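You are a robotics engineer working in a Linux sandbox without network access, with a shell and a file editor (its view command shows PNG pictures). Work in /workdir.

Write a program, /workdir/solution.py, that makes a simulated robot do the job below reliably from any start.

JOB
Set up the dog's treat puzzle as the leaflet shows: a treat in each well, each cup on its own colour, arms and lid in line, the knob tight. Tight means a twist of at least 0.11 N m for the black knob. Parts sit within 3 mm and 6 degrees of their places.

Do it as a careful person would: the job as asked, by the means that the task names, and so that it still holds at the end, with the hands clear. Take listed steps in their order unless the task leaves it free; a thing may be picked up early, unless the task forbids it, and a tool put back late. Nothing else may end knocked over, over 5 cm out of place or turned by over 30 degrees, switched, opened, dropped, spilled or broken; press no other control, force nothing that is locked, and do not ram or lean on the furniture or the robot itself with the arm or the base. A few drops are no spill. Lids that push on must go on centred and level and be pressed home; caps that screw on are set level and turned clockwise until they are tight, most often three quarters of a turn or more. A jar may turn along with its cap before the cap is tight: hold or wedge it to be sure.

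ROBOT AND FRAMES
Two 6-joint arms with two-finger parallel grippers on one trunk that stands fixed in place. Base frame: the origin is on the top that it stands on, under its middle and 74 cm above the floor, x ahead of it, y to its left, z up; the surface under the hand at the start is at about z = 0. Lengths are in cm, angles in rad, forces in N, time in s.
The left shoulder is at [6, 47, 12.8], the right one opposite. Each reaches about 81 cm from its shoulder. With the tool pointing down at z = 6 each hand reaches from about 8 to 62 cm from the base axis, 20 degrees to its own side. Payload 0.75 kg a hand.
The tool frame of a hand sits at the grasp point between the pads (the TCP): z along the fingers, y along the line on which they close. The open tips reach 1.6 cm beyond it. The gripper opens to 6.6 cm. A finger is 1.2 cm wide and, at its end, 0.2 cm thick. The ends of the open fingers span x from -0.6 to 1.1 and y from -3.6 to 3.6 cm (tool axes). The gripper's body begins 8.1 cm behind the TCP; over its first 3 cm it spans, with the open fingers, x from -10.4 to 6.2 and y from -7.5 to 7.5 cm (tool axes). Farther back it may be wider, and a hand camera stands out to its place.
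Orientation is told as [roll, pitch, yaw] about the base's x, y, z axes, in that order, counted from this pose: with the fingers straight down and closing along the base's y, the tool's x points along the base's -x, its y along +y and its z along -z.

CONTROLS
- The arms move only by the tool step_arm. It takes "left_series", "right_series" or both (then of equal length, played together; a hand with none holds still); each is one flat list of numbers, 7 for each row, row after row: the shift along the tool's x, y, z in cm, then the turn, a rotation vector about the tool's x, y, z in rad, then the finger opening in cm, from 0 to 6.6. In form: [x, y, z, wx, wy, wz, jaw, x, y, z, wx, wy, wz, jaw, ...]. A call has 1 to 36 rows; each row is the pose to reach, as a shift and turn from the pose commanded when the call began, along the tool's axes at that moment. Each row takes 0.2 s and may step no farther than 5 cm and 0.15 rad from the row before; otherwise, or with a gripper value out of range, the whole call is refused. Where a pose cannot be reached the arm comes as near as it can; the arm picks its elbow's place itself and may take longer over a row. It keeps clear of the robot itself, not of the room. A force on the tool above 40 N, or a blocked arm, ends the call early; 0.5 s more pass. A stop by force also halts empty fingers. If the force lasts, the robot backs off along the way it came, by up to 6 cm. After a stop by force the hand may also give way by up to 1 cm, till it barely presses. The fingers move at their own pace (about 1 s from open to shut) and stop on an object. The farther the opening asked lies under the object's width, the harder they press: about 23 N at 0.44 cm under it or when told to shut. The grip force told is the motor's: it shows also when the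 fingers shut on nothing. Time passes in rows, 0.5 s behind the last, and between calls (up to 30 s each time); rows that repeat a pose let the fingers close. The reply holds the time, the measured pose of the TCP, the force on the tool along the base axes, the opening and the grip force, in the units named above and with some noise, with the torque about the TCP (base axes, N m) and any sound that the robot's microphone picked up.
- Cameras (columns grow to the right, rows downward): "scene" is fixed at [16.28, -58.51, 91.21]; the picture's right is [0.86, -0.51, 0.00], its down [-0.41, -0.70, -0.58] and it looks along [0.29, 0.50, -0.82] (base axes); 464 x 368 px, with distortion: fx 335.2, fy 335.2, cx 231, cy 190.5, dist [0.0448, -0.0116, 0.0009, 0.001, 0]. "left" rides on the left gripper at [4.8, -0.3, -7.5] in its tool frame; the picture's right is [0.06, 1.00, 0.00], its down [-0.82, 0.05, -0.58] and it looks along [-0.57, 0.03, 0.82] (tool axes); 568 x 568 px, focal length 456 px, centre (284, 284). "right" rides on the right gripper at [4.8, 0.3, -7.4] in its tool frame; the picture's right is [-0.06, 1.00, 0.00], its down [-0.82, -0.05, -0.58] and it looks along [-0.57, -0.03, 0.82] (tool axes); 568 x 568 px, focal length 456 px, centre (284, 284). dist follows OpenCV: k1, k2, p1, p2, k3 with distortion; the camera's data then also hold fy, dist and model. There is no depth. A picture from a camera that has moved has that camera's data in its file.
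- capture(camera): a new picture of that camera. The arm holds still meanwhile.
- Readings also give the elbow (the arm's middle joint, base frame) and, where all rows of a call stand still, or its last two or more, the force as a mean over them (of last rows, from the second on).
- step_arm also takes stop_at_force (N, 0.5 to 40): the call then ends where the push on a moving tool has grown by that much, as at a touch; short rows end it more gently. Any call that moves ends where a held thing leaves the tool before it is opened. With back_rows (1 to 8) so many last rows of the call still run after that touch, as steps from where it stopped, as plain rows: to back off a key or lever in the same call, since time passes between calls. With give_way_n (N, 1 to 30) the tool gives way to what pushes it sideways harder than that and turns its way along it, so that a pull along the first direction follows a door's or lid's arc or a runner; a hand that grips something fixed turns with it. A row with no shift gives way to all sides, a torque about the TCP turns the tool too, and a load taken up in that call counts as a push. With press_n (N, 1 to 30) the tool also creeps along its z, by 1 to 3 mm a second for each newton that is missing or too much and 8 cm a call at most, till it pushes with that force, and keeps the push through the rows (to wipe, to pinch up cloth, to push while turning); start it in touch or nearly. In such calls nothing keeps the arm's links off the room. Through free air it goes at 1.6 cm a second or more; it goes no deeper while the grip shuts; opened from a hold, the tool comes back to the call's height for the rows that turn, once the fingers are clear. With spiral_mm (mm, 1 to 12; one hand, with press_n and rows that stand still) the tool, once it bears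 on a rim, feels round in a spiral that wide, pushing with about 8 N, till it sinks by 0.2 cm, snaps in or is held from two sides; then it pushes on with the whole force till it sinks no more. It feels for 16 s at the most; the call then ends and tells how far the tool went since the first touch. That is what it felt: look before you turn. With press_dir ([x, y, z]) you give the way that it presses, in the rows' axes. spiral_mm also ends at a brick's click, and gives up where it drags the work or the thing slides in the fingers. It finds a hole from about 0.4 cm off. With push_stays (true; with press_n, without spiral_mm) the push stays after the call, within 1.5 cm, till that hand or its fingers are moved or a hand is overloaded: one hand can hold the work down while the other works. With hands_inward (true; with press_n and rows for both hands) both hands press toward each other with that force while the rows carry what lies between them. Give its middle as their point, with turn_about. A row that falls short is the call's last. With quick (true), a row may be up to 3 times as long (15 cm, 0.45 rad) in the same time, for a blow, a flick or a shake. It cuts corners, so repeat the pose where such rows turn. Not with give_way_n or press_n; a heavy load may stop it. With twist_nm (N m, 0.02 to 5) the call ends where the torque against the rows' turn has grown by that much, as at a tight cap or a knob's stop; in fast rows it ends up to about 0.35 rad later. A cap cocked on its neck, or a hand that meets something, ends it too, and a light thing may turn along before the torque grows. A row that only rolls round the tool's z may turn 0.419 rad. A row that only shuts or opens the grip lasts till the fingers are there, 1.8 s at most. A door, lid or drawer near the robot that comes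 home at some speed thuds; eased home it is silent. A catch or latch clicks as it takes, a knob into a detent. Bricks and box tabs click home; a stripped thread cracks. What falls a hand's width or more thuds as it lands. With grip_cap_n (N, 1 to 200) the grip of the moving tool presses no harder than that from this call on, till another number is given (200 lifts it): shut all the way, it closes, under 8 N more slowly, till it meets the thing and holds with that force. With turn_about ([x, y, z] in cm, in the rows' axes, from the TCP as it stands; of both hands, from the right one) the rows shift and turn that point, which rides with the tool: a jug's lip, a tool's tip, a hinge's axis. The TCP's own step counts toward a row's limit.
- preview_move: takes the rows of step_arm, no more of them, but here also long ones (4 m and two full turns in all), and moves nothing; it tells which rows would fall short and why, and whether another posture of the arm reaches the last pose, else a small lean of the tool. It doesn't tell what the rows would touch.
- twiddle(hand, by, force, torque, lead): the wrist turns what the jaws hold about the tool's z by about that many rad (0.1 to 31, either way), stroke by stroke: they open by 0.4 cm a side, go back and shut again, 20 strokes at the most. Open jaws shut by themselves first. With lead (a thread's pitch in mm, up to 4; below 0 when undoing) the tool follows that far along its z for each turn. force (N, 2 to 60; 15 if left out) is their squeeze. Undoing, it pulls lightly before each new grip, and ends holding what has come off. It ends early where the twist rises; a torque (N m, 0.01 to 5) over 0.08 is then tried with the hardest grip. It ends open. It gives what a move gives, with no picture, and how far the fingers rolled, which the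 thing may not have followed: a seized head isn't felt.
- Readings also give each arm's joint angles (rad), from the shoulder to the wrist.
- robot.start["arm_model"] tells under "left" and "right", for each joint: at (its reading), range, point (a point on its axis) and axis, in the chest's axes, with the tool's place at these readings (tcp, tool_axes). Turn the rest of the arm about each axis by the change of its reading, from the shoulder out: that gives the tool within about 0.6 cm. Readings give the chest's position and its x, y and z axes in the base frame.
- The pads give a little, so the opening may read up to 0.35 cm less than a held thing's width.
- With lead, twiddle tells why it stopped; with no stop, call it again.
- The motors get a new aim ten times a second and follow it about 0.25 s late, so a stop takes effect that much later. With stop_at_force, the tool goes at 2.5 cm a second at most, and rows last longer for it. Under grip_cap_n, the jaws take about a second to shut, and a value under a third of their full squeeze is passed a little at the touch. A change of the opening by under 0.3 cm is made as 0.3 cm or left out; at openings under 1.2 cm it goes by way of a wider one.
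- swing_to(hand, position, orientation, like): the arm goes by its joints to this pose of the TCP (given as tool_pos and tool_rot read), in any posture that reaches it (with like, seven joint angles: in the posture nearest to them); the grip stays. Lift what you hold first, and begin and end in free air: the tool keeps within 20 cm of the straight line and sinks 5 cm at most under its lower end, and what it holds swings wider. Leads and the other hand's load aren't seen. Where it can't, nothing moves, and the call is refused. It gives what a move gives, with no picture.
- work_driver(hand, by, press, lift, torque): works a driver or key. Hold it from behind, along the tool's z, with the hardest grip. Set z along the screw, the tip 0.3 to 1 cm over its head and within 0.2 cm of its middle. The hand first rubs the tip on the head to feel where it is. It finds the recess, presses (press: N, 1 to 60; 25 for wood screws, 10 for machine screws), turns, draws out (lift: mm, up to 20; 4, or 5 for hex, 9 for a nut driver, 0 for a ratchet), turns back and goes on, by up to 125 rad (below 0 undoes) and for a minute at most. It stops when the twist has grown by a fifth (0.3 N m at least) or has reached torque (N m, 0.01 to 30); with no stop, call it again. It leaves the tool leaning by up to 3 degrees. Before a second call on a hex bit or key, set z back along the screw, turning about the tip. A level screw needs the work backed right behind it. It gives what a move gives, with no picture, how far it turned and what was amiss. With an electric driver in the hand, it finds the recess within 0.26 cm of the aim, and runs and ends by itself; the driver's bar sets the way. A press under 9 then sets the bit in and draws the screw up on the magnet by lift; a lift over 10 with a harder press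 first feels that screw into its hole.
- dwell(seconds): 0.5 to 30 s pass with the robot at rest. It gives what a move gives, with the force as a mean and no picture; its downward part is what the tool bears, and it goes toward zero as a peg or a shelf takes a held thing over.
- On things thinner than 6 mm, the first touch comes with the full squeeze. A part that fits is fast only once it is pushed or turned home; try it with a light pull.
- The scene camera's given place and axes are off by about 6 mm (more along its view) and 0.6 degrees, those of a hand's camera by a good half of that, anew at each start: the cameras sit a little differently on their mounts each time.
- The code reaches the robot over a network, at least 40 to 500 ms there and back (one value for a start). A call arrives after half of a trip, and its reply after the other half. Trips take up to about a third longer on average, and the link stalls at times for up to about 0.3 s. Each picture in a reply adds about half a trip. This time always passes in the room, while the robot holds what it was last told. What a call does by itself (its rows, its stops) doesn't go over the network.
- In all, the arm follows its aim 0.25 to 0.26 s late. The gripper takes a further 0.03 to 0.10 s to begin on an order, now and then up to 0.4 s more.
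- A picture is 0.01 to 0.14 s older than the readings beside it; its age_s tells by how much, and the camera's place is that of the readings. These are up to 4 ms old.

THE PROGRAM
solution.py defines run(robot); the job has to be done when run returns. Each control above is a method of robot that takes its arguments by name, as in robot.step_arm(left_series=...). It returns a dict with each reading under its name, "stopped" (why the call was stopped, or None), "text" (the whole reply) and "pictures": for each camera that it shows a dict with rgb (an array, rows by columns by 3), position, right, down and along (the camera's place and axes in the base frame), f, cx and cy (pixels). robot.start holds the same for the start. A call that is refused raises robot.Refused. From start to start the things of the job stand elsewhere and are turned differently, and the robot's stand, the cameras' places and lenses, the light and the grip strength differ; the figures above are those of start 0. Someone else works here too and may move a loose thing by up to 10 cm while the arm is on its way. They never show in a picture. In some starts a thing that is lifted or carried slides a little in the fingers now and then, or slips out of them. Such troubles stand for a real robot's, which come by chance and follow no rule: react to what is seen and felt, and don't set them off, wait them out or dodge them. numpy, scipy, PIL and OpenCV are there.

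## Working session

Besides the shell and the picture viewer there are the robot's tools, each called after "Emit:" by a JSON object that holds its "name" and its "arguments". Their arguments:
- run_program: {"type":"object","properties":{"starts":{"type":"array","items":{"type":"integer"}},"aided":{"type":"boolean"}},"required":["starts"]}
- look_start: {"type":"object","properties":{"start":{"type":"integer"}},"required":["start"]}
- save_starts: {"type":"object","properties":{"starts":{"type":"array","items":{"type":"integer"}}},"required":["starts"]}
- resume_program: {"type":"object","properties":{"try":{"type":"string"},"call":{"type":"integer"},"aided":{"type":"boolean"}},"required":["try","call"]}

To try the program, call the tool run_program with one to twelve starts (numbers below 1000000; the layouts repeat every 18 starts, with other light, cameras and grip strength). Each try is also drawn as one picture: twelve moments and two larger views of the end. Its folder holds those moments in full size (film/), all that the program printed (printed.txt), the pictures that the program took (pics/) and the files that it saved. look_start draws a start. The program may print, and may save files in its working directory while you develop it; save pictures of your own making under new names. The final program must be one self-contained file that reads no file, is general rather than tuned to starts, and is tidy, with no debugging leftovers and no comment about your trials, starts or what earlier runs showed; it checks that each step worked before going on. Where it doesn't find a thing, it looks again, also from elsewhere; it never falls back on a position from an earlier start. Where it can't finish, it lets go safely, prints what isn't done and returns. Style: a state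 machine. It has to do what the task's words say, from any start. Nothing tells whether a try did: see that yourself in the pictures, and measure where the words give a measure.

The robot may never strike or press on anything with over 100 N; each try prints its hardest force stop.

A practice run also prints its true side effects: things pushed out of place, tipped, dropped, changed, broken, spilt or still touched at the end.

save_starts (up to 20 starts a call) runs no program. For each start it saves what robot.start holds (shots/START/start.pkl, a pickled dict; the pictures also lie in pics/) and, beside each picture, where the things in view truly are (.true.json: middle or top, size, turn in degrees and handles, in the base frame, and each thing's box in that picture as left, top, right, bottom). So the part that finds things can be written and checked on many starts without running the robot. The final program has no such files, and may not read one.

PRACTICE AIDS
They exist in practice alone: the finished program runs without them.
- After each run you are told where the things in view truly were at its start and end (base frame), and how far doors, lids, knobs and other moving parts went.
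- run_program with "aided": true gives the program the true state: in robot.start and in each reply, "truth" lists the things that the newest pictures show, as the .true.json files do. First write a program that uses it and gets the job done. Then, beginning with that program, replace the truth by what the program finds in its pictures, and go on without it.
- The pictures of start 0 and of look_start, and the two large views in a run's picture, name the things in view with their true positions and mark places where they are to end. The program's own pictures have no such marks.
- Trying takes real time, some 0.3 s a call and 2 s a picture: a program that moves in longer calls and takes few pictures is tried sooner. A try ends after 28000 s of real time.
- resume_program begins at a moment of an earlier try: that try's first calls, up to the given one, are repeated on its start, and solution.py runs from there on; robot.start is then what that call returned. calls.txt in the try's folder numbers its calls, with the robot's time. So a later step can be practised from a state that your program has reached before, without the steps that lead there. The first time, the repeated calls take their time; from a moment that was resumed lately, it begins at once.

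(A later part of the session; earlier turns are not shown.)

```bash
cd /workdir && cat src/d_arm.py src/e_hand.py
```

```text
# ---------------------------------------------------------------- the arms

class Arm:
    """Kinematics of one arm, in the frame of its own readings."""

    LEAST_BEND = 0.24

    def __init__(self, start, name):
        model = start["arm_model"][name]
        points = np.array(model["point"])
        upper = points[3] - points[1]
        self.shoulder = points[1] + start["chest position"]
        self.upper, self.fore, self.hand = norm(upper), norm(points[5] - points[3]), norm(model["tcp"] - points[5])
        self.bend = np.arctan2(np.cross(UP, upper) @ model["axis"][1], upper[2]) - model["at"][1]
        self.limits = np.array(model["range"])[[0, 1, 3, 4, 5, 6]]
        self.side = np.sign(self.shoulder[1])

    def forward(self, q):
        swivel = rz(q[0])
        fore = swivel @ ry(q[1] + q[2])
        tool = fore @ rz(q[3]) @ ry(q[4]) @ rz(q[5])
        upper = swivel @ ry(q[1] + self.bend)
        return self.shoulder + self.upper * upper[:, 2] + self.fore * fore[:, 2] + self.hand * tool[:, 2], tool

    def inverse(self, pose):
        wrist = pose[0] - self.hand * pose[1][:, 2] - self.shoulder
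        cosine = (wrist @ wrist - self.upper ** 2 - self.fore ** 2) / (2 * self.upper * self.fore)
        elbow = np.arccos(np.clip(cosine, -1.0, 1.0))
        swivel = np.arctan2(wrist[1], wrist[0])
        lift = (np.arctan2(norm(wrist[:2]), wrist[2]) - self.bend
                - np.arctan2(self.fore * np.sin(elbow), self.upper + self.fore * np.cos(elbow)))
        w = (rz(swivel) @ ry(lift + elbow + self.bend)).T @ pose[1]
        return np.array([swivel, lift, elbow + self.bend, np.arctan2(w[1, 2], w[0, 2]),
                         np.arccos(np.clip(w[2, 2], -1.0, 1.0)), np.arctan2(w[2, 1], -w[2, 0])])

    def margin(self, q):
        """How far the joints are from their limits and the elbow from being stretched."""
        return min((q - self.limits[:, 0]).min(), (self.limits[:, 1] - q).min(), q[2] - self.bend - self.LEAST_BEND)

    def loads(self, q):
        """Levers of the weight about shoulder and elbow, as shares of the longest."""
        fore, hand = np.sin(q[1] + q[2]), np.sin(q[1] + q[2] + q[4])
        return np.array([0.55 * np.sin(q[1] + self.bend) + 0.35 * fore + 0.1 * hand, 0.8 * fore + 0.2 * hand])

    def crowds_foot(self, tool):
        """The robot keeps a low gripper off the arm's foot; only the camera's side may come close."""
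        body = tool[0] - 7.0 * tool[1][:, 2]
        is_narrow = abs(wrap(heading(tool[1]) - self.azimuth(body))) < 0.15 and tool[1][2, 0] > -0.01
        return norm((body - self.shoulder)[:2]) < (15.5 if is_narrow else 18.3)

    def azimuth(self, point):
        return np.arctan2(point[1] - self.shoulder[1], point[0] - self.shoulder[0])

    def to_polar(self, pose):
        """Azimuth and radius about the shoulder, height, heading from the azimuth, and lean."""
        azimuth, yaw = self.azimuth(pose[0]), heading(pose[1])
        return np.r_[azimuth, norm((pose[0] - self.shoulder)[:2]), pose[0][2], wrap(yaw - azimuth),
                     rlog(rz(-yaw) @ pose[1] @ DOWN)]

    def from_polar(self, v):
        position = np.r_[self.shoulder[:2] + v[1] * np.array([np.cos(v[0]), np.sin(v[0])]), v[2]]
        return position, rz(v[0] + v[3]) @ rexp(v[4:]) @ DOWN

    def outlook(self, azimuth, radius, z, tilt):
        return self.from_polar(np.r_[azimuth, radius, z, 0.0, 0.0, -tilt, 0.0])

    def within_reach(self, pose):
        """The pose, drawn in towards the shoulder as far as the arm's length demands."""
        wrist = pose[0] - self.hand * pose[1][:, 2] - self.shoulder
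        longest = (self.upper + self.fore) * np.cos(self.LEAST_BEND / 2)
        excess = norm(wrist[:2]) - np.sqrt(max(longest ** 2 - wrist[2] ** 2, 100.0))
        return pose[0] - max(excess, 0.0) * np.r_[wrist[:2], 0.0] / norm(wrist[:2]), pose[1]

    def path(self, waypoints, step=3.0):
        """Poses that swing round the shoulder through the waypoints and slow down at the end."""
        corners = [self.to_polar(pose) for pose in waypoints]
        points = corners[:1]
        for a, b in zip(corners, corners[1:]):
            d = b - a
            rows = max(norm([d[0] * max(a[1], b[1]), d[1], d[2]]) / step, (abs(d[0] + d[3]) + norm(d[4:])) / 0.09)
            points += list(np.linspace(a, b, int(np.ceil(rows - 1e-3)) + 1)[1:])
        points = points + corners[-1:] if len(points) == 1 else points
        points.insert(-1, 0.3 * points[-2] + 0.7 * points[-1])
        return [self.within_reach(self.from_polar(v)) for v in points[1:]]


class Friction:
    """Kalman filter over how far an arm's joints trail their command.

    Per joint: the middle of its dead band, and the band's width as a share of the usual.
    """

    SLIP = np.array([2.0, 3.0, 3.0, 2.5, 2.5, 2.5]) / 1000
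    SPREAD = np.array([4.0, 12.0, 8.0, 4.0, 5.0, 4.0]) / 1000

    def __init__(self, arm):
        self.arm = arm
        self.state = np.r_[np.zeros(6), np.ones(6)]
        self.cov = np.diag(np.r_[self.SPREAD, [0.3] * 6] ** 2)

    def usual(self, q):
        """Middle and half width of the dead bands; both grow with the arm's reach."""
        radius = norm((self.arm.forward(q)[0] - self.arm.shoulder)[:2])
        middle = [0.0, np.interp(radius, [25, 60], [-1.0, -28.0]), 0.0, 0.0, 0.0, 0.0]
        band = [4.5, np.interp(radius, [25, 52], [7.0, 12.0]), 7.5, 3.0, 3.5, 4.5]
        return np.array(middle) / 1000, np.array(band) / 1000

    def lag(self, q, way):
        middle, band = self.usual(q)
        return middle + self.state[:6] + way * band * self.state[6:]

    def reset(self):
        self.state[:6], self.cov[:6], self.cov[:, :6] = 0.0, 0.0, 0.0
        self.cov[:6, :6] = np.diag(2 * self.SPREAD) ** 2

    def learn(self, start, q, aim, way):
        """Takes in a move from start to q, which drove the joints the given ways towards aim."""
        self.cov[:6, :6] += np.diag(self.SPREAD ** 2 * (0.01 + norm(q - start) ** 2))
        surprise = aim - q - self.lag(q, way)
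        driven = (way != 0) & ((way * (q - start) > 0.002) | (way * surprise > 0))
        stretch = 0.04 / (self.arm.upper * np.sin(max(q[2] - self.arm.bend, 0.2) / 2))
        play = stretch * np.array([0.0, -0.5, 1.0, 0.0, -0.5, 0.0])
        noise = (np.diag(self.SLIP ** 2) + np.outer(play, play))[np.ix_(driven, driven)]
        slope = np.c_[np.eye(6), np.diag(way * self.usual(q)[1])][driven]
        gain = self.cov @ slope.T @ np.linalg.inv(slope @ self.cov @ slope.T + noise)
        self.state += gain @ surprise[driven]
        self.state[6:] = np.clip(self.state[6:], 0.3, 2.5)
        self.cov -= gain @ slope @ self.cov


class Calibration:
    """Kalman filter over the errors of both arms and the pose of the board.

    Per arm: six joint offsets, two sags, the shift of its foot, and shift and turn of its camera.
    """

    SPREAD = np.r_[0.02, 0.012, 0.012, 0.05, 0.025, 0.05, 0.01, 0.01, 0.3, 0.3, 0.2, [0.04] * 3, [0.006] * 3]
    VIEW_NOISE = np.diag(np.square([0.04] * 3 + [0.002] * 3))
    BOARD_DRIFT = (0.05, 0.05, 0.002)
    SIZE = len(SPREAD)

    def __init__(self):
        self.state = np.zeros(2 * self.SIZE + 3)
        self.cov = np.diag(np.square(np.r_[self.SPREAD, self.SPREAD, 1.0, 1.0, 1.0]))

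    def of(self, index, state=None):
        return (self.state if state is None else state)[index * self.SIZE:(index + 1) * self.SIZE]

    @property
    def board(self):
        x, y, yaw = self.state[-3:]
        return upright(x, y, 0.0, yaw)

    def update(self, hand, view, fit, known):
        """Takes in a fit of the board, made about the view's tool point; False if it makes no sense."""
        pivot, camera = view.tool[0], view.camera
        weight = fit.information @ np.linalg.inv(np.eye(6) + self.VIEW_NOISE @ fit.information)

        def miss(state):
            x, y, yaw = state[-3:]
            expected = compose(camera, compose(invert(hand.poses(view.reading, state)[1]), upright(x, y, 0.0, yaw)))
            change = compose(fit.pose, invert(expected))
            return np.r_[apply(change, pivot) - pivot, rlog(change[1])]

        for has_moved in (False, True)[not known:]:
            prior, cov = self.state.copy(), self.cov.copy()
            if has_moved:
                prior[-3:] = *fit.pose[0][:2], heading(fit.pose[1])
            cov[-3:, -3:] += np.diag(np.square([5.0, 5.0, 0.3] if has_moved else self.BOARD_DRIFT))
            state, firmness = prior, np.linalg.inv(cov)
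            for _ in range(2):
                residual = miss(state)
                slope = np.column_stack([(residual - miss(state + 1e-4 * e)) / 1e-4 for e in np.eye(len(state))])
                cov = np.linalg.inv(firmness + slope.T @ weight @ slope)
                state = prior + cov @ slope.T @ weight @ (residual + slope @ (state - prior))
            residual = miss(state)
            self.strain = residual @ weight @ residual + (state - prior) @ firmness @ (state - prior)
            if self.strain < 50:
                self.state, self.cov = state, (cov + cov.T) / 2
                view.tool, view.camera = hand.poses(view.reading)
                return True
        return False


class Setback(Exception):
    """Something went wrong that another try may mend."""


class Hand:
    """An arm with its gripper and camera, moved by calibrated poses."""

    STICKY = np.array([2.0, 2.0, 2.0, 1.8, 1.8, 5.0]) / 1000    # smaller joint steps are left out
    LEAN = 0.02

    def __init__(self, robot, index, name, calibration):
        self.robot, self.index, self.name, self.calibration = robot, index, name, calibration
        self.arm = Arm(robot.start, name)
        self.friction = Friction(self.arm)
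        self.note(robot.start)
        self.mount = compose(invert(self.reading), self.camera_of(robot.start["pictures"][name]))
        self.mount_shift = np.zeros(3)
        self.gains = np.ones(3)
        self.jaw, self.load = FULL_OPENING, None
        self.forget_command()

    # what the readings mean

    @staticmethod
    def camera_of(picture):
        u, _, v = np.linalg.svd(np.c_[picture["right"], picture["down"], picture["along"]])
        return np.array(picture["position"], float), u @ v

    def note(self, reply):
        axes = Rotation.from_euler("xyz", reply[self.name + "_tool_rot"]).as_matrix() @ DOWN
        self.reading = np.array(reply[self.name + "_tool_pos"], float), axes
        self.opening = reply[self.name + "_opening"]

    @property
    def joints(self):
        return self.arm.inverse(self.reading)

    @property
    def tool(self):
        return self.tool_at(self.joints)

    def offsets(self, q, errors):
        return errors[:6] + np.r_[0.0, errors[6:8] * self.arm.loads(q), 0.0, 0.0, 0.0]

    def tool_at(self, q, state=None):
        errors = self.calibration.of(self.index, state)
        position, axes = self.arm.forward(q + self.offsets(q, errors))
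        return position + errors[8:11], axes

    def joints_for(self, pose):
        errors = self.calibration.of(self.index)
        q = self.arm.inverse((pose[0] - errors[8:11], pose[1]))
        return q - self.offsets(q, errors)

    def poses(self, reading, state=None):
        """The poses of tool and camera that belong to a reading."""
        errors = self.calibration.of(self.index, state)
        tool = self.tool_at(self.arm.inverse(reading), state)
        mount = self.mount[0] + self.mount_shift + errors[11:14], rexp(errors[14:17]) @ self.mount[1]
        return tool, compose(tool, mount)

    def margin(self, pose):
        return self.arm.margin(self.joints_for(pose))

    # the camera

    def snap(self):
        picture = self.robot.capture(camera=self.name)["pictures"][self.name]
        self.reading = compose(self.camera_of(picture), invert(self.mount))
        return picture

    def view(self, picture):
        reading = compose(self.camera_of(picture), invert(self.mount))
        view = View(picture, self.gains, reading, *self.poses(reading))
        view.hide_fingers(self.opening)
        return view

    def look(self):
        """A new view, in which the load is measured and then counts as hidden."""
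        view = self.view(self.snap())
        if self.load:
            self.measure_load(view)
            view.cover(apply(compose(view.tool, self.load.pose), self.load.shape.hull), 4, view.hidden)
        return view

    def fits_round(self, shape):
        return -0.55 < self.opening - 2 * shape.half_width < 0.3

    def measure_load(self, view):
        shape = self.load.shape
        if not self.fits_round(shape):
            raise Setback(f"the {self.load.name} has slipped out")
        pivot = apply(view.tool, [shape.pad, 0.0, TIP[2] - shape.bite / 2])
        spread = [0.3, 0.05, 0.08, 0.003, 0.003 if shape.is_round else 0.03, 0.003 if shape.is_round else 0.01]
        model = replace(shape, colour=None, outline=None) if shape.is_round else shape
        fit = fit_shape(view, model, compose(view.tool, self.load.pose), spread, 14, view.tool[1], pivot)
        if fit.match > 0.6:
            self.load.pose = compose(invert(view.tool), fit.pose)

    def learn_camera(self, pictures):
        """Takes white balance and the camera's true place from pictures of the table with open fingers."""
        self.gains = table_gains(pictures)
        shifts = [fit_mount(View(picture, self.gains, None, None, self.mount), self.opening) for picture in pictures]
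        shifts = [shift for shift in shifts if shift is not None]
        if shifts:
            self.mount_shift = np.median(shifts, axis=0)
        return bool(shifts)

    # moving

    def forget_command(self):
        self.friction.reset()
        self.command = self.arm.forward(self.joints + self.friction.lag(self.joints, 0.0))

    def row(self, pose):
        shift, turn = compose(invert(self.command), pose)
        return [float(value) for value in (*shift, *rlog(turn), self.jaw)]

    def send(self, commands, **options):
        series = [value for pose in commands for value in self.row(pose)]
        reply = self.robot.step_arm(**{self.name + "_series": series}, **options)
        self.note(reply)
        self.command = commands[-1]
        if reply["stopped"] or "out of reach" in reply["text"]:
            self.forget_command()
        if reply["stopped"]:
            raise Setback(f"the {self.name} hand was stopped: {reply['stopped']}")

    def follow(self, targets, touching=False):
        """Plays joint targets, leading each joint that has to move by its friction."""
        start, way, commands = self.joints, np.zeros(6), []
        last, aim = start.copy(), self.arm.inverse(self.command)
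        for q in targets:
            moves = np.abs(q - last) > np.where(way * (q - last) > 0, 0.0, self.STICKY)
            way[moves], last[moves] = np.sign(q - last)[moves], q[moves]
            aim = np.where(way != 0, last + self.friction.lag(q, way), aim)
            commands.append(self.arm.forward(aim))
        self.send(commands)
        if not touching:
            self.friction.learn(start, self.joints, aim, way)
            if np.abs(self.friction.state[:6]).max() > 0.05:
                self.forget_command()

    def travel(self, path):
        for i in range(0, len(path), 24):
            self.follow([self.joints_for(pose) for pose in path[i:i + 24]])

    def slide(self, pose, step=1.5):
        self.travel(self.arm.path([self.tool, pose], step))

    def miss(self, pose, point):
        return apply(pose, point) - apply(self.tool, point)

    def nudge(self, pose, point, height=0.0, touching=False):
        """A short move that brings a point of the tool to where it is at a pose.

        The big joints move in jerks, so they stay where the wrist can make up for them.
        """
        start, q, goal = self.joints, self.joints_for(pose), apply(pose, point)

        def error(joints):
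            tool = self.tool_at(joints)
            return np.r_[(goal - apply(tool, point))[:2], wrap(heading(pose[1]) - heading(tool[1]))]

        for stay in ([0, 1, 2], [1, 2], [0], []):
            end = q.copy()
            end[stay] = start[stay]
            slope = np.column_stack([(error(end) - error(end + 1e-4 * e)) / 1e-4 for e in np.eye(6)[3:]])
            end[3:] += np.linalg.solve(slope.T @ slope + 1e-3 * np.eye(3), slope.T @ error(end))
            tool = self.tool_at(end)
            if norm(rlog(pose[1].T @ tool[1])) < self.LEAN and (1 not in stay or abs(goal - apply(tool, point))[2] < height):
                break
        step = end - start
        rows = min(24, 1 + int(max(norm(pose[0] - self.tool[0]) / 0.5, np.abs(step).max() / 0.06)))
        run_up = end - np.sign(step) * (np.abs(step) > self.STICKY) * [0.0, 0.0, 0.0, 0.012, 0.012, 0.0]
        small = 1 in stay and np.abs(step).max() < 0.01
        self.follow([run_up, run_up, end] if small else np.linspace(start, end, rows + 1)[1:], touching)

    def settle(self, pose, point, tolerance, height):
        """Nudges until a point of the tool is where it would be at the pose."""
        for attempt in range(7):
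            miss, turn = self.miss(pose, point), norm(rlog(pose[1].T @ self.tool[1]))
            if norm(miss[:2]) < tolerance and abs(miss[2]) < height and turn < 1.5 * self.LEAN:
                return
            if attempt > 1 and norm(miss) > 0.9:
                raise Setback(f"the {self.name} hand is held off")
            self.nudge(pose, point, height)

    def shut(self, squeeze):
        self.jaw = 0.0
        self.send([self.command] * 2, grip_cap_n=squeeze)

    def open(self, opening):
        self.jaw = opening
        for _ in range(4):
            self.send([self.command] * 2)
            if self.opening > opening - 0.35:
                return
        raise Setback(f"the {self.name} fingers don't open")

    def can_reach(self, pose):
        """Asks the robot, which also keeps clear of its own body."""
        row = self.row(self.arm.forward(self.joints_for(pose)))
        return "every row is in reach" in self.robot.preview_move(**{self.name + "_series": row})
```

```bash
cd /workdir && cat src/f_scene.py src/g_rig.py
```

```text
# ---------------------------------------------------------------- the scene

@dataclass(eq=False)
class Part:
    name: str
    pose: tuple         # in the base frame while loose, in the tool's while held, in the board's once placed

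    @property
    def shape(self):
        return SHAPES[self.name]


class Scene:
    """What is known of the table and of the things on it."""

    CELLS = np.stack(np.meshgrid(np.arange(8.0, 86.0), np.arange(-75.0, 76.0), [0.0], indexing="ij"), -1)[:, :, 0]
    ROBOT = np.vstack([circle(radius, z, x, y, 24) for x, y, radius, top in
                       ((0, 0, 5, 40), (4, 47, 7, 14), (4, -47, 7, 14)) for z in range(2, top, 3)])

    def __init__(self, calibration):
        self.calibration = calibration
        self.loose, self.placed = [], {}
        self.bare, self.pale, self.filled = np.zeros((3, *self.CELLS.shape[:2]))
        self.walls = self.ROBOT

    @property
    def board(self):
        return self.calibration.board

    def on_board(self, but=None):
        return [(POST, self.board)] + [(part.shape, compose(self.board, part.pose))
                                       for part in self.placed.values() if part is not but]

    def lying(self, but=None):
        return [(part.shape, part.pose) for part in self.loose if part is not but]

    def obstacles(self, but=None):
        things = [(BOARD, self.board)] + self.on_board(but) + self.lying(but)
        return np.vstack([self.walls] + [apply(pose, shape.top) for shape, pose in things])

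    @staticmethod
    def hidden(view, things, margin=3):
        mask = view.hidden.copy()
        for shape, pose in things:
            body = apply(pose, shape.hull)
            if ((body - view.camera[0]) @ view.camera[1][:, 2]).max() > 1.0:
                view.cover(body, margin, mask)
        return mask

    def seat(self, step):
        x, y, z = step.seat
        if step.carrier in self.placed:
            carrier = self.placed[step.carrier].pose
            x, y = carrier[0][:2] + rz(wrap(heading(carrier[1]), np.pi))[:2, :2] @ [x, y]
        return compose(self.board, upright(x, y, z))

    def turn_layer(self, layer, yaw):
        """Notes the turn of an arm or the lid on the post; treats ride along."""
        turn = np.zeros(3), rz(wrap(yaw - heading(self.placed[layer].pose[1]), np.pi))
        for step, part in self.placed.items():
            if layer in (step, step.carrier):
                part.pose = compose(turn, part.pose)

    def sight(self, view, name):
        """Fits of the loose parts of a kind in a picture."""
        hidden = self.hidden(view, [(BOARD, self.board)] + self.on_board(), 1)
        shape = SHAPES[name]
        for fit in find_parts(view, name, TRAY_TOP * (name == "treat"), hidden):
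            table = share_around(view, "table", shape, fit.pose, hidden)
            if name == "treat":
                if share_around(view, "orange", shape, fit.pose, hidden) < 0.4:
                    yield fit
            elif table > 0.45:
                yield fit

    def sightings(self, view, names):
        """The loose parts in a picture, each with how well it is seen."""
        return [(fit.match * fit.seen / norm(fit.pose[0] - view.camera[0]), Part(name, fit.pose))
                for name in names for fit in self.sight(view, name)]

    def adopt(self, sightings):
        """Of several sightings of one part the best counts."""
        found = []
        for _, part in sorted(sightings, key=lambda sighting: -sighting[0]):
            same = [other for other in found if other.name == part.name
                    and (part.name != "treat" or norm(other.pose[0] - part.pose[0]) < 2.2)]
            if not same and norm(self.walls - part.pose[0], axis=1).min() > 2.0:
                found.append(part)
        names = {part.name for part in found}
        self.loose = [part for part in self.loose if part.name not in names] + found

    def map_table(self, view):
        uv = view.project(self.CELLS)
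        near = norm(self.CELLS - view.camera[0], axis=-1) < 75
        seen = near & view.shows(uv, self.hidden(view, [(BOARD, self.board)] + self.on_board() + self.lying()))
        self.filled += seen
        self.bare += seen * (sample(view.masks["table"], uv) > 0.5)
        self.pale += seen * (sample(view.masks["pale"], uv) > 0.5)

    def distance_to(self, points):
        gaps = self.CELLS[:, :, None, :2] - np.asarray(points)[:, :2]
        return norm(gaps, axis=-1).min(-1, initial=99.0)

    def tray_cells(self):
        """The cells round treats that lie close to at least two others."""
        treats = np.array([part.pose[0] for part in self.loose if part.name == "treat"]).reshape(-1, 3)
        near = (norm(treats[:, None] - treats, axis=-1) < 8.0).sum(1) > 2
        return self.distance_to(treats[near]) < 6.5

    def raise_walls(self):
        """Pale things that hide the table, like leaflet, jar and wall, rise steeply from their near side."""
        covered = (self.bare < 0.3 * self.filled) & ~self.tray_cells()
        pale = ndimage.uniform_filter(1.0 * (covered & (self.pale > 0)), 5) > 0.3
        blocked = ndimage.binary_opening(ndimage.binary_closing(covered & pale, np.ones((5, 5))), np.ones((4, 4)))
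        depth = np.zeros(blocked.shape)
        for i in range(1, len(depth)):
            depth[i] = np.where(blocked[i], depth[i - 1] + 1, np.where(self.filled[i] == 0, depth[i - 1], 0))
        cells, height = self.CELLS[depth > 0], np.minimum(2.0 + 3.0 * depth[depth > 0], 32.0)
        shell = (ndimage.binary_erosion(depth > 0) == 0)[depth > 0]
        columns = [cells[shell & (height > z)] + z * UP for z in range(1, 32, 3)]
        self.walls = np.vstack([self.ROBOT, (cells + height[:, None] * UP)[height < 32]] + columns)

    def room(self, but):
        """For each cell, how far the bare table reaches round it."""
        free = (self.bare > 0.5 * self.filled) & ~self.tray_cells()
        for shape, pose in [(BOARD, self.board)] + self.lying(but):
            free &= self.distance_to(apply(pose, shape.top)) > 1.2
        return ndimage.distance_transform_edt(np.pad(free, 1))[1:-1, 1:-1]


# ---------------------------------------------------------------- planning

TILTS = (0.0, 0.12, 0.24, 0.36, 0.48, 0.6, -0.15, -0.3)
TRAVEL_HEIGHT = 18.0


@dataclass
class Stance:
    """How a hand holds a part, and at which heading; the cost is infinite where it can't."""
    hand: Hand
    tilt: float
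    along: float
    yaw: float = 0.0
    cost: float = np.inf


def grips(hands, shape):
    return [Stance(hand, tilt, along) for hand in hands for tilt in TILTS
            for along in ((0.0,) if shape.is_round else (0.0, 4.5, -4.5))]


def jaw_for(shape):
    return min(2 * shape.half_width + 1.3, FULL_OPENING)


def best_stance(grip, shape, pose, lift, obstacles, ruled_out):
    """The best heading at which a grip holds a part at a pose and can lift it clear."""
    hand, best = grip.hand, replace(grip, cost=np.inf)
    azimuth = hand.arm.azimuth(pose[0])
    yaws = azimuth + np.arange(24) * np.pi / 12 if shape.is_round else heading(pose[1]) + np.array([0.0, np.pi])
    obstacles = obstacles[norm((obstacles - pose[0])[:, :2], axis=1) < 26]
    for yaw in sorted(yaws, key=lambda yaw: abs(wrap(yaw - azimuth))):
        cost = 0.25 * abs(wrap(yaw - azimuth))
        if cost > best.cost:
            break
        tool = grip_pose(shape, pose, yaw, grip.tilt, grip.along)
        margin = min(hand.margin(tool), hand.margin(raised(tool, lift)))
        if margin < 0.04 or hand.arm.crowds_foot(tool) or any(
                name == hand.name and norm(tool[0] - other[0]) < 2 and norm(rlog(tool[1].T @ other[1])) < 0.1
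                for name, other in ruled_out):
            continue
        gap = gripper_gap(obstacles, tool, jaw_for(shape))
        cost += 4 * max(0.0, 0.2 - margin) + 0.5 * max(0.0, 2.2 - gap) ** 2
        if gap > 0.3 and cost < best.cost:
            best = replace(grip, yaw=yaw, cost=cost)
    return best


def best_move(picks, puts):
    """The cheapest pair of stances with the same grip: its cost and the first of the two."""
    return min(((pick.cost + put.cost + 2.5 * abs(pick.tilt) + 0.25 * abs(pick.along), pick)
                for pick, put in zip(picks, puts)), key=lambda move: move[0])


def clearance(hand, tool, obstacles):
    """Least distance from obstacles to a hand at a pose and to what it carries."""
    free, load = gripper_gap(obstacles, tool, hand.opening), hand.load
    return min(free, part_gap(obstacles, load.shape, compose(tool, load.pose))) if load else free


def route(hand, goal, obstacles):
    """A path to a pose that passes over the puzzle and, drawn in if need be, round tall things."""
    arm, start = hand.arm, hand.tool
    if norm((goal[0] - start[0])[:2]) < 2.0 and norm(rlog(goal[1].T @ start[1])) < 0.15:
        return arm.path([start, goal])
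    over = [raised(pose, max(0.0, TRAVEL_HEIGHT - pose[0][2])) for pose in (start, goal)]
    wanted, best = min(2.0, *(clearance(hand, pose, obstacles) for pose in (start, goal))) - 0.2, None
    for radius in (90, 48, 40, 30):
        inner = [arm.from_polar(np.minimum(arm.to_polar(pose), [9, radius, 99, 9, 9, 9, 9])) for pose in over]
        path = arm.path([start, over[0], *inner, over[1], goal])
        least = min(clearance(hand, pose, obstacles) for pose in path)
        if best is None or least > best[0] + 0.1:
            best = least, path
        if least > wanted:
            break
    return best[1]


def viewpoint(hand, point, distance, turn=0.0, tilt=0.0):
    """A pose from which the hand's camera has a point above its fingers."""
    axes = attitude(hand.arm.azimuth(point) + turn, tilt)
    return hand.arm.within_reach((point - axes @ (hand.mount[0] + distance * np.array([-0.34, 0.0, 0.94])), axes))


# ---------------------------------------------------------------- both hands at the table

class GiveUp(Exception):
    """The job can't be finished."""


class Rig:
    """Moves one hand at a time and keeps track of the board."""

    SURVEY = (0.45, 0.0, -0.45, -0.9, -1.35)        # azimuths, counted towards the arm's own side
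    BOARD_VIEWS = ((30, 0.0, -0.1), (24, 0.9, 0.1), (33, -0.9, -0.15), (22, -0.4, 0.2), (27, 0.45, -0.25),
                   (36, 0.3, 0.0), (36, -0.3, -0.2), (28, 1.4, 0.0))    # distance, turn and tilt

    def __init__(self, robot):
        self.robot = robot
        self.calibration = Calibration()
        self.hands = [Hand(robot, i, name, self.calibration) for i, name in enumerate(("left", "right"))]
        self.scene = Scene(self.calibration)
        self.knows_board = False

    def obstacles(self):
        return self.scene.obstacles() if self.knows_board else self.scene.walls

    def go(self, hand, pose):
        for other in self.hands:
            if other is not hand:
                self.park(other)
        hand.travel(route(hand, pose, self.obstacles()))

    def park(self, hand):
        pose = hand.arm.outlook(0.3 * hand.arm.side, 22, 30, -0.2)
        if norm(pose[0] - hand.tool[0]) > 5:
            hand.travel(route(hand, pose, self.obstacles()))

    def nearest_first(self, point):
        return sorted(self.hands, key=lambda hand: norm(hand.arm.shoulder - point))

    def looks(self, places):
        """Pictures from those of the places (hand, pose) that are safe to go to."""
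        for hand, pose in places:
            if hand.margin(pose) > -0.03 and pose[0][2] > 16 and clearance(hand, pose, self.obstacles()) > 3:
                self.go(hand, pose)
                yield hand, hand.look()

    def places_round(self, point, hands):
        return [(hand, viewpoint(hand, point, *view)) for hand in hands for view in self.BOARD_VIEWS]

    def places_anywhere(self, hands):
        return [(hand, hand.arm.outlook(azimuth * hand.arm.side, radius, z, tilt))
                for radius, z, tilt, shift in ((24, 28, -0.25, 0.0), (38, 28, -0.3, -0.22), (22, 26, -0.55, 0.2))
                for hand in hands for azimuth in np.add(self.SURVEY, shift)]

    def see_board(self, hand, view, spots=None):
        """Fits the board in a picture and learns from it; None if it isn't seen well.

        With a list of spots, which it adds to, it also finds a board that lies elsewhere.
        """
        hidden, board = self.scene.hidden(view, self.scene.on_board()), self.scene.board

        def attempts():
            if self.knows_board:
                yield board, [0.5, 0.5, 0.3, 0.01, 0.01, 0.03], 14
            if spots is not None:
                spots.extend(board_spots(view, hidden))
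                for guess in list(guess_board(spots))[:4]:
                    yield guess, [3, 3, 1.5, 0.1, 0.1, 0.2], 28

        for guess, spread, reach in attempts():
            fit = fit_shape(view, BOARD, guess, spread, reach, pivot=view.tool[0], hidden=hidden)
            if fit.match > 0.8 and fit.seen > (0.05 if guess is board else 0.3):
                if self.calibration.update(hand, view, fit, self.knows_board):
                    self.knows_board = True
                    return fit
        return None

    def find_board(self, hands):
        spots = []
        places = self.places_round(self.scene.board[0], hands) * self.knows_board + self.places_anywhere(hands)
        for hand, view in self.looks(places):
            fit = self.see_board(hand, view, spots)
            if fit and fit.slack(10.0) < 0.05:
                return view
        raise GiveUp("the board can't be found")
```

```bash
cd /workdir && cat src/h_job.py; cat dev/build.py; cat dev/vw.py; ls dev
```

```text
# ---------------------------------------------------------------- the job

class Job(Rig):
    """The state machine: each state is a method that returns the next one."""

    TRIES = 8

    def __init__(self, robot):
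        super().__init__(robot)
        self.steps = leaflet()
        self.step = self.part = self.stance = self.spot = None
        self.setbacks, self.ruled_out, self.pictures = 0, [], []

    @property
    def hand(self):
        return self.stance.hand

    def run(self):
        state = self.survey
        while state:
            try:
                state = state()
            except (Setback, self.robot.Refused) as trouble:
                print(trouble)
                self.setbacks += 1
                state = self.recover
            except GiveUp as reason:
                print("Not done:", reason)
                return

    # getting to know the table

    def survey(self):
        for hand in self.hands:
            self.park(hand)
        self.pictures = []
        for hand in self.hands:
            pictures = []
            for azimuth in self.SURVEY:
                self.go(hand, hand.arm.outlook(azimuth * hand.arm.side, 22, 30, -0.2))
                pictures.append(hand.snap())
            if not hand.learn_camera(pictures):
                raise Setback(f"the {hand.name} camera doesn't show its fingers well")
            self.pictures += [(hand, picture) for picture in pictures]
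            for picture in pictures:
                self.see_board(hand, hand.view(picture), [])
        return self.calibrate

    def calibrate(self):
        if not self.knows_board:
            self.find_board(self.hands)
        for hand in reversed(self.hands):
            good = 0
            for place in self.BOARD_VIEWS:
                for _, view in self.looks([(hand, viewpoint(hand, self.scene.board[0], *place))]):
                    good += self.see_board(hand, view, []) is not None
                if good == 5:
                    break
            if good < 3:
                self.find_board([hand])
                raise Setback(f"the {hand.name} hand has seen too little of the board")
        return self.take_stock

    def take_stock(self):
        views = [hand.view(picture) for hand, picture in self.pictures]
        sightings = [sighting for view in views for sighting in self.scene.sightings(view, SHAPES)]
        self.scene.adopt(sightings)
        for view in views:
            self.scene.map_table(view)
        self.scene.raise_walls()
        self.scene.loose = []
        self.scene.adopt(sightings)
        return self.next_step

    # choosing what to do

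    def next_step(self):
        todo = [step for step in self.steps if step not in self.scene.placed]
        if not todo:
            return self.finish
        self.step, self.setbacks, self.ruled_out = todo[0], 0, []
        return self.locate

    def candidates(self):
        return [part for part in self.scene.loose if part.name == self.step.name]

    def locate(self):
        if self.candidates():
            return self.plan
        places = self.places_anywhere(self.hands)
        if self.part and self.part.name == self.step.name:
            places = self.places_round(self.part.pose[0], self.nearest_first(self.part.pose[0])[:1])[:3] + places
        for _, view in self.looks(places):
            self.scene.adopt(self.scene.sightings(view, [self.step.name]))
            if self.candidates():
                return self.plan
        raise GiveUp(f"no {self.step.name} can be found")

    def goal(self):
        """Where the step's part is to be let go, and the height from which it has to go straight down."""
        shape, seat = SHAPES[self.step.name], self.scene.seat(self.step)
        return raised(seat, max(0.0, self.step.rim + 0.3 + shape.bite - shape.height - seat[0][2])), self.step.entry

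    def target(self):
        return (self.spot, 1.0) if self.spot else self.goal()

    def stances(self, pose, entry, obstacles, among=None):
        shape = self.part.shape
        return [best_stance(grip, shape, pose, entry + 0.8 - pose[0][2], obstacles, self.ruled_out)
                for grip in among or grips(self.hands, shape)]

    def resting_place(self, picks, puts, obstacles):
        """The best spot on the table to set the part down at and take it anew: (cost, pick, spot)."""
        shape, room = self.part.shape, self.scene.room(self.part)
        picks = [pick for pick in picks if pick.cost < np.inf]
        shoulders = [[stance.hand.arm.shoulder for stance in stances if stance.cost < np.inf] for stances in (picks, puts)]
        spots = []
        for i, j in np.argwhere(room[::2, ::2] > shape.half_width + 1.0) * 2:
            for yaw in [0.0] if shape.is_round else np.arange(6) * np.pi / 6:
                ends = np.outer([-1, 1], rz(yaw)[:2, 0]) * (shape.half_length - shape.half_width) + [i, j]
                if ndimage.map_coordinates(room, ends.T, order=1).min() > shape.half_width + 1.0:
                    spot = upright(*self.scene.CELLS[i, j], yaw)
                    reach = max(norm(np.array(side) - spot[0], axis=1).min() for side in shoulders)
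                    spots.append((max(reach, 50.0) - 0.5 * min(room[i, j], 7.0), spot))
        best = np.inf, None, None
        for _, spot in sorted(spots, key=lambda spot: spot[0])[:40]:
            cost, pick = best_move(picks, self.stances(spot, 2.0, obstacles, picks))
            if cost < best[0]:
                cost += best_move(self.stances(spot, 2.0, obstacles), puts)[0]
                best = min(best, (cost, pick, spot), key=lambda way: way[0])
        return best

    def plan(self):
        shoulder = self.nearest_first(np.mean([part.pose[0] for part in self.candidates()], axis=0))[0].arm.shoulder
        for self.part in sorted(self.candidates(), key=lambda part: norm(part.pose[0] - shoulder)):
            obstacles = self.scene.obstacles(but=self.part)
            picks = self.stances(self.part.pose, self.part.pose[0][2] + self.part.shape.bite + 1.2, obstacles)
            puts = self.stances(*self.goal(), obstacles)
            if min(put.cost for put in puts) == np.inf:
                raise GiveUp(f"no hand can bring the {self.step.name} {self.step.where}")
            if min(pick.cost for pick in picks) == np.inf:
                continue
            (cost, self.stance), self.spot = best_move(picks, puts), None
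            if cost > 4.0:
                detour, pick, spot = self.resting_place(picks, puts, obstacles)
                if detour + 1.5 < cost:
                    cost, self.stance, self.spot = detour, pick, spot
            if cost < np.inf:
                return self.approach
        raise GiveUp(f"no hand can take the {self.step.name}")

    # taking a part

    def yaw_at(self, pose):
        """The stance's heading, made to agree with a long part at a pose."""
        return self.stance.yaw + (0.0 if self.part.shape.is_round else wrap(heading(pose[1]) - self.stance.yaw, np.pi))

    def pick_pose(self):
        pose = self.part.pose
        return grip_pose(self.part.shape, pose, self.yaw_at(pose), self.stance.tilt, self.stance.along)

    def approach(self):
        hand, part, shape = self.hand, self.part, self.part.shape
        hand.jaw = jaw_for(shape)
        self.go(hand, raised(self.pick_pose(), shape.bite + 4.5))
        if not hand.can_reach(self.pick_pose()):
            self.ruled_out.append((hand.name, self.pick_pose()))
            return self.plan
        fits = list(self.scene.sight(hand.look(), part.name))
        if not fits:
            self.scene.loose = [other for other in self.scene.loose if other.name != part.name]
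            raise Setback(f"the {part.name} isn't where it was")
        was, part.pose = part.pose, min((fit.pose for fit in fits), key=lambda pose: norm(pose[0] - part.pose[0]))
        if part.name == "treat" and norm(part.pose[0] - was[0]) > 1.5:
            self.scene.loose = [other for other in self.scene.loose if other.name != "treat"]
            self.scene.loose += [Part("treat", fit.pose) for fit in fits]
        turned_by = 0.0 if shape.is_round else abs(wrap(heading(part.pose[1]) - heading(was[1]), np.pi))
        return self.plan if norm(part.pose[0] - was[0]) > 1.5 or turned_by > 0.15 else self.grasp

    def grasp(self):
        hand, part, shape = self.hand, self.part, self.part.shape
        hand.nudge(raised(self.pick_pose(), shape.bite + 1.2), TIP)
        view = hand.look()
        fit = fit_standing(view, shape, part.pose, 0.4, view.hidden)
        if fit.match < 0.55 or norm(fit.twist[:3]) > 0.6:
            raise Setback(f"the {part.name} has moved")
        part.pose = fit.pose
        hand.settle(raised(self.pick_pose(), shape.bite + 0.5), TIP, 0.2, 0.35)
        if shape.bite > 0.8:
            hand.nudge(raised(self.pick_pose(), 0.6), TIP)
        hand.settle(self.pick_pose(), TIP, 0.12, 0.15)
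        hand.shut(shape.squeeze)
        if not hand.fits_round(shape):
            raise Setback(f"the fingers missed the {part.name}")
        lever = (shape.height - shape.bite / 2) * UP
        middle = apply(invert(hand.tool), part.pose[0] + lever) * [1.0, 0.0, 1.0]
        axes = attitude(0.0, -np.arcsin(hand.tool[1][2, 0])).T
        self.scene.loose.remove(part)
        part.pose, hand.load = (middle - axes @ lever, axes), part
        hand.slide(raised(hand.tool, 2.5))
        hand.look()
        return self.carry

    # putting it in its place

    def tool_over(self, z):
        """The tool's pose with the part upright over its target, its underside at a height."""
        pose = self.target()[0]
        return compose(upright(*pose[0][:2], z, self.yaw_at(pose)), invert(self.part.pose))

    def underside(self):
        return apply(self.hand.tool, self.part.pose[0])[2]

    def carry(self):
        hand, (pose, entry), obstacles = self.hand, self.target(), self.scene.obstacles()
        [put] = self.stances(pose, entry, obstacles, [self.stance])
        if put.cost == np.inf:
            puts = self.stances(*self.goal(), obstacles)
            if min(put.cost for put in puts) < np.inf:
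                self.spot = self.resting_place([replace(self.stance, cost=0.0)], puts, obstacles)[2]
            if self.spot is None or self.spot is pose:
                raise GiveUp(f"no hand can bring the {self.step.name} {self.step.where}")
            return self.carry
        self.stance = put
        self.go(hand, self.tool_over(entry + 4.5))
        if not hand.can_reach(self.tool_over(pose[0][2])):
            self.ruled_out.append((hand.name, self.tool_over(pose[0][2])))
            return self.carry
        view = hand.look()
        if not self.spot:
            fit = self.see_board(hand, view)
            if fit is None or fit.slack(10.0) > 0.1:
                view = self.find_board([hand])
            self.see_layers(view)
            if norm(self.target()[0][0] - pose[0]) > 1.0:
                return self.carry
            if norm(hand.miss(self.tool_over(entry + 4.5), self.part.pose[0])) > 4.0:
                self.go(hand, self.tool_over(entry + 4.5))
        return self.lower

    def lower(self):
        hand, entry = self.hand, self.target()[1]
        hand.nudge(self.tool_over(entry + 1.3), self.part.pose[0])
        view = hand.look()
        if not self.spot:
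            self.see_board(hand, view)
            self.see_layers(view)
        hand.settle(self.tool_over(entry + 0.45), self.part.pose[0], 0.08, 0.25)
        return self.screw if self.part.name == "knob" and not self.spot else self.insert

    def sink(self, z, slack):
        """Lowers the part's underside to a height; False if something holds it up."""
        for push in (0.0, 0.25, 0.5):
            self.hand.nudge(self.tool_over(z - push), self.part.pose[0], touching=True)
            if self.underside() < z + slack:
                return True
        return False

    def insert(self):
        (bottom, entry), hand = self.target(), self.hand
        bottom = bottom[0][2]
        is_down = all(self.sink(z, 0.45) for z in entry - np.array([0.8, 2.2, 3.7, 5.2, 6.7]) if z > bottom + 0.6)
        if is_down and self.step.carrier and not self.spot:
            bottom = self.underside() - tip_level(hand.tool) + self.step.rim + 0.3
            is_down = self.sink(bottom, 0.25)
            hand.settle(self.tool_over(bottom), self.part.pose[0], 0.25, 0.2)
        elif is_down:
            is_down = self.sink(bottom - 0.1, 0.25) or self.underside() < bottom + 0.4
        if not is_down:
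            hand.slide(self.tool_over(entry + 1.0))
            raise Setback(f"the {self.part.name} doesn't go down")
        return self.release

    def screw(self):
        hand, point = self.hand, self.part.pose[0]
        for z in np.arange(POST_TOP - 0.2, 8.6, -0.3):
            hand.nudge(self.tool_over(z), point, touching=True)
            print("knob", round(z, 2), round(self.underside(), 2))
            if self.underside() - z > 0.5:
                break
        for _ in range(3):
            reply = self.robot.twiddle(hand=hand.name, by=12.0, force=15, torque=0.16, lead=1.25)
            hand.note(reply)
            hand.forget_command()
            print(reply["stopped"], [line for line in reply["text"].split("\n") if not line.startswith(("left_", "right_", "chest"))], self.underside())
            if reply["stopped"] or "tight" in reply["text"]:
                break
        return self.release

    def release(self):
        hand, part = self.hand, self.part
        pose = compose(hand.tool, part.pose)
        hand.open(jaw_for(part.shape))
        hand.load = None
        part.pose = upright(*pose[0][:2], 0.0 if self.spot else self.step.seat[2], heading(pose[1]))
        hand.slide(raised(hand.tool, max(part.shape.bite + 6.0, self.target()[1] + 3 - pose[0][2])))
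        if self.spot:
            self.scene.loose.append(part)
            return self.plan
        part.pose = compose(invert(self.scene.board), part.pose)
        self.scene.placed[self.step] = part
        return self.check

    # making sure

    def inspect(self, step, view):
        """Fits a placed part in a picture."""
        part = self.scene.placed[step]
        shape, pose = SUNK_TREAT if part.name == "treat" else part.shape, compose(self.scene.board, part.pose)
        above = [(other, there) for other, there in self.scene.on_board(but=part)
                 if other is POST or there[0][2] > pose[0][2] + 0.8 * shape.height]
        hidden = self.scene.hidden(view, above)
        if shape.is_round:
            return fit_shape(view, shape, pose, [0.3, 0.3, 0.15, 0.003, 0.003, 0.003], 9, hidden=hidden)
        best = None
        for turn in (0.0, 0.08, -0.08, 0.16, -0.16, 0.28, -0.28, 0.4, -0.4):
            guess = compose(self.scene.seat(step), (np.zeros(3), part.pose[1] @ rz(turn)))
            fit = fit_shape(view, shape, guess, [0.05, 0.05, 0.05, 0.003, 0.003, 0.1], 9, hidden=hidden)
            best = fit if best is None or fit.match > best.match + 0.1 else best
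            if best.match > 0.75:
                break
        return best

    def see_layers(self, view):
        """Notes how the arms and the lid on the post are turned."""
        for step, part in reversed(self.scene.placed.items()):
            if not part.shape.is_round:
                fit = self.inspect(step, view)
                if fit.match > 0.6 and fit.information[5, 5] > 1 / 0.008 ** 2:
                    self.scene.turn_layer(step, heading(fit.pose[1]) - heading(self.scene.board[1]))

    def check(self):
        view = self.hand.look()
        self.see_board(self.hand, view)
        self.see_layers(view)
        if self.part.shape.is_round:
            fit = self.inspect(self.step, view)
            if fit.match > 0.5:
                self.part.pose = compose(invert(self.scene.board), fit.pose)
        return self.next_step

    def recover(self):
        if self.setbacks > self.TRIES:
            raise GiveUp("too many setbacks")
        if self.step is None:
            return self.survey
        hand = self.hand
        if hand.load and hand.fits_round(hand.load.shape):
            return self.carry
        if hand.load:
            hand.load, self.part.pose = None, upright(*hand.tool[0][:2], 0.0)
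        hand.open(jaw_for(self.part.shape))
        hand.slide(raised(hand.tool, 4.0))
        return self.locate

    def finish(self):
        for hand, view in self.looks(self.places_round(self.scene.board[0], self.hands[1:])[:2]):
            self.see_board(hand, view)
            self.see_layers(view)
            for step in self.steps[-4:]:
                self.inspect(step, view)
        for hand in self.hands:
            self.park(hand)


def run(robot):
    Job(robot).run()
import sys,re,glob
src=''.join(open(f).read() for f in sorted(glob.glob('/workdir/src/[a-z]_*.py')))
if 'final' not in sys.argv:
    job=src[src.index('class Job'):]
    states=sorted(set(re.findall(r'(?:return|else|state =) self\.(\w+)(?![\w(.\[])',job))&set(re.findall(r'def (\w+)\(self\)',job)))
    res=[a for a in sys.argv[1:] if a!='final']
    src+='\n_STATES = %r\n_RESUME = %r\n'%(states,[res[0]]+[int(x) for x in res[1:]] if res else None)+open('/workdir/dev/hooks.py').read()
open('/workdir/solution.py','w').write(src)
compile(src,'s','exec'); print(len(src.split('\n')),'lines')
"""vw.py RUN call[:crop] ... -> dev/v.png with the fits drawn"""
import pickle,sys,glob,numpy as np,cv2
exec(''.join(open('/workdir/src/'+f).read() for f in ('a_head.py','b_parts.py','c_vision.py')))
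np.set_printoptions(precision=2,suppress=True,linewidth=200)
ALL={**SHAPES,'board':BOARD,'sunk':SUNK_TREAT}
def load(run):
    D=pickle.load(open(f'/workdir/runs/{run}/log.pkl','rb')); R={}
    for r in D['V']: R[r['call']]=r
    pics=sorted(glob.glob(f'/workdir/runs/{run}/pics/*.png')); pics=[p for p in pics if not p.split('/')[-1].startswith('000')]
    calls=sorted(R)
    if len(pics)!=len(calls): print('pics',len(pics),'calls',len(calls))
    for c,p in zip(calls,pics): R[c]['file']=p
    return R
def mk(r):
    pic=dict(r['pic'],rgb=cv2.imread(r['file'])[...,::-1].copy())
    v=View(pic,r['gains'],r['reading'],r['tool'],r['camera']); v.hide_fingers(r['opening']); v.rgb=pic['rgb']; return v
def draw(v,fits,crop=None,size=380,label='',marks=True):
    x0,y0,w=crop or (0,0,568); k=size/w
    im=cv2.resize(np.ascontiguousarray(v.rgb[y0:y0+w,x0:x0+w,::-1]),(size,size),interpolation=cv2.INTER_CUBIC if k>1 else cv2.INTER_AREA)
    for name,pose,match,seen,cam in fits if marks else []:
        if name is None: continue
        v.camera=cam
        for pts,n,col,_ in model_edges(v,ALL[name],pose):
            for u in (v.project(pts)+.5-[x0,y0])*k: cv2.circle(im,(int(u[0]),int(u[1])),1,(0,255,0) if match>.6 else (255,0,255),-1)
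    cv2.putText(im,label,(3,13),0,.45,(255,255,255),3); cv2.putText(im,label,(3,13),0,.45,(0,0,200),1); return im
def sheet(ims,n=4,out='/workdir/dev/v.png'):
    n=min(n,len(ims)); ims=ims+[ims[0]*0]*(-len(ims)%n)
    cv2.imwrite(out,np.vstack([np.hstack(ims[i:i+n]) for i in range(0,len(ims),n)]))
if __name__=='__main__':
    R=load(sys.argv[1]); ims=[]
    if len(sys.argv)==2:
        for c,r in R.items(): print(c,r['hand'],r['tool'][0],[(f[0],round(f[2],2)) for f in r['fits']][-3:])
        sys.exit()
    for a in sys.argv[2:]:
        marks=not a.endswith('-'); a=a.rstrip('-')
        c,*crop=a.split(':'); r=R[int(c)]; crop=[int(x) for x in crop[0].split(',')] if crop else None
        ims.append(draw(mk(r),r['fits'],crop,label=c+' '+' '.join('%s %.2f'%((f[0] or '')[:5],f[2]) for f in r['fits'][-3:]),marks=marks))
    sheet(ims)
an2.py
an3.py
bar.py
base0.py
base1.py
build.py
cal1.pkl
cal1.py
cal2.pkl
cal2.py
cal3.py
exp1.py
exp2.py
exp3.py
exp4.py
fing.py
hooks.py
lay.py
m_left0.png
m_left1.png
m_right0.png
m_right1.png
m_scene0.png
m_scene1.png
mont.py
mot0.py
ob.py
off.py
pl.py
plan.py
px.py
step.py
step2.py
step3.py
sz.py
v.png
v2.png
vw.py
```

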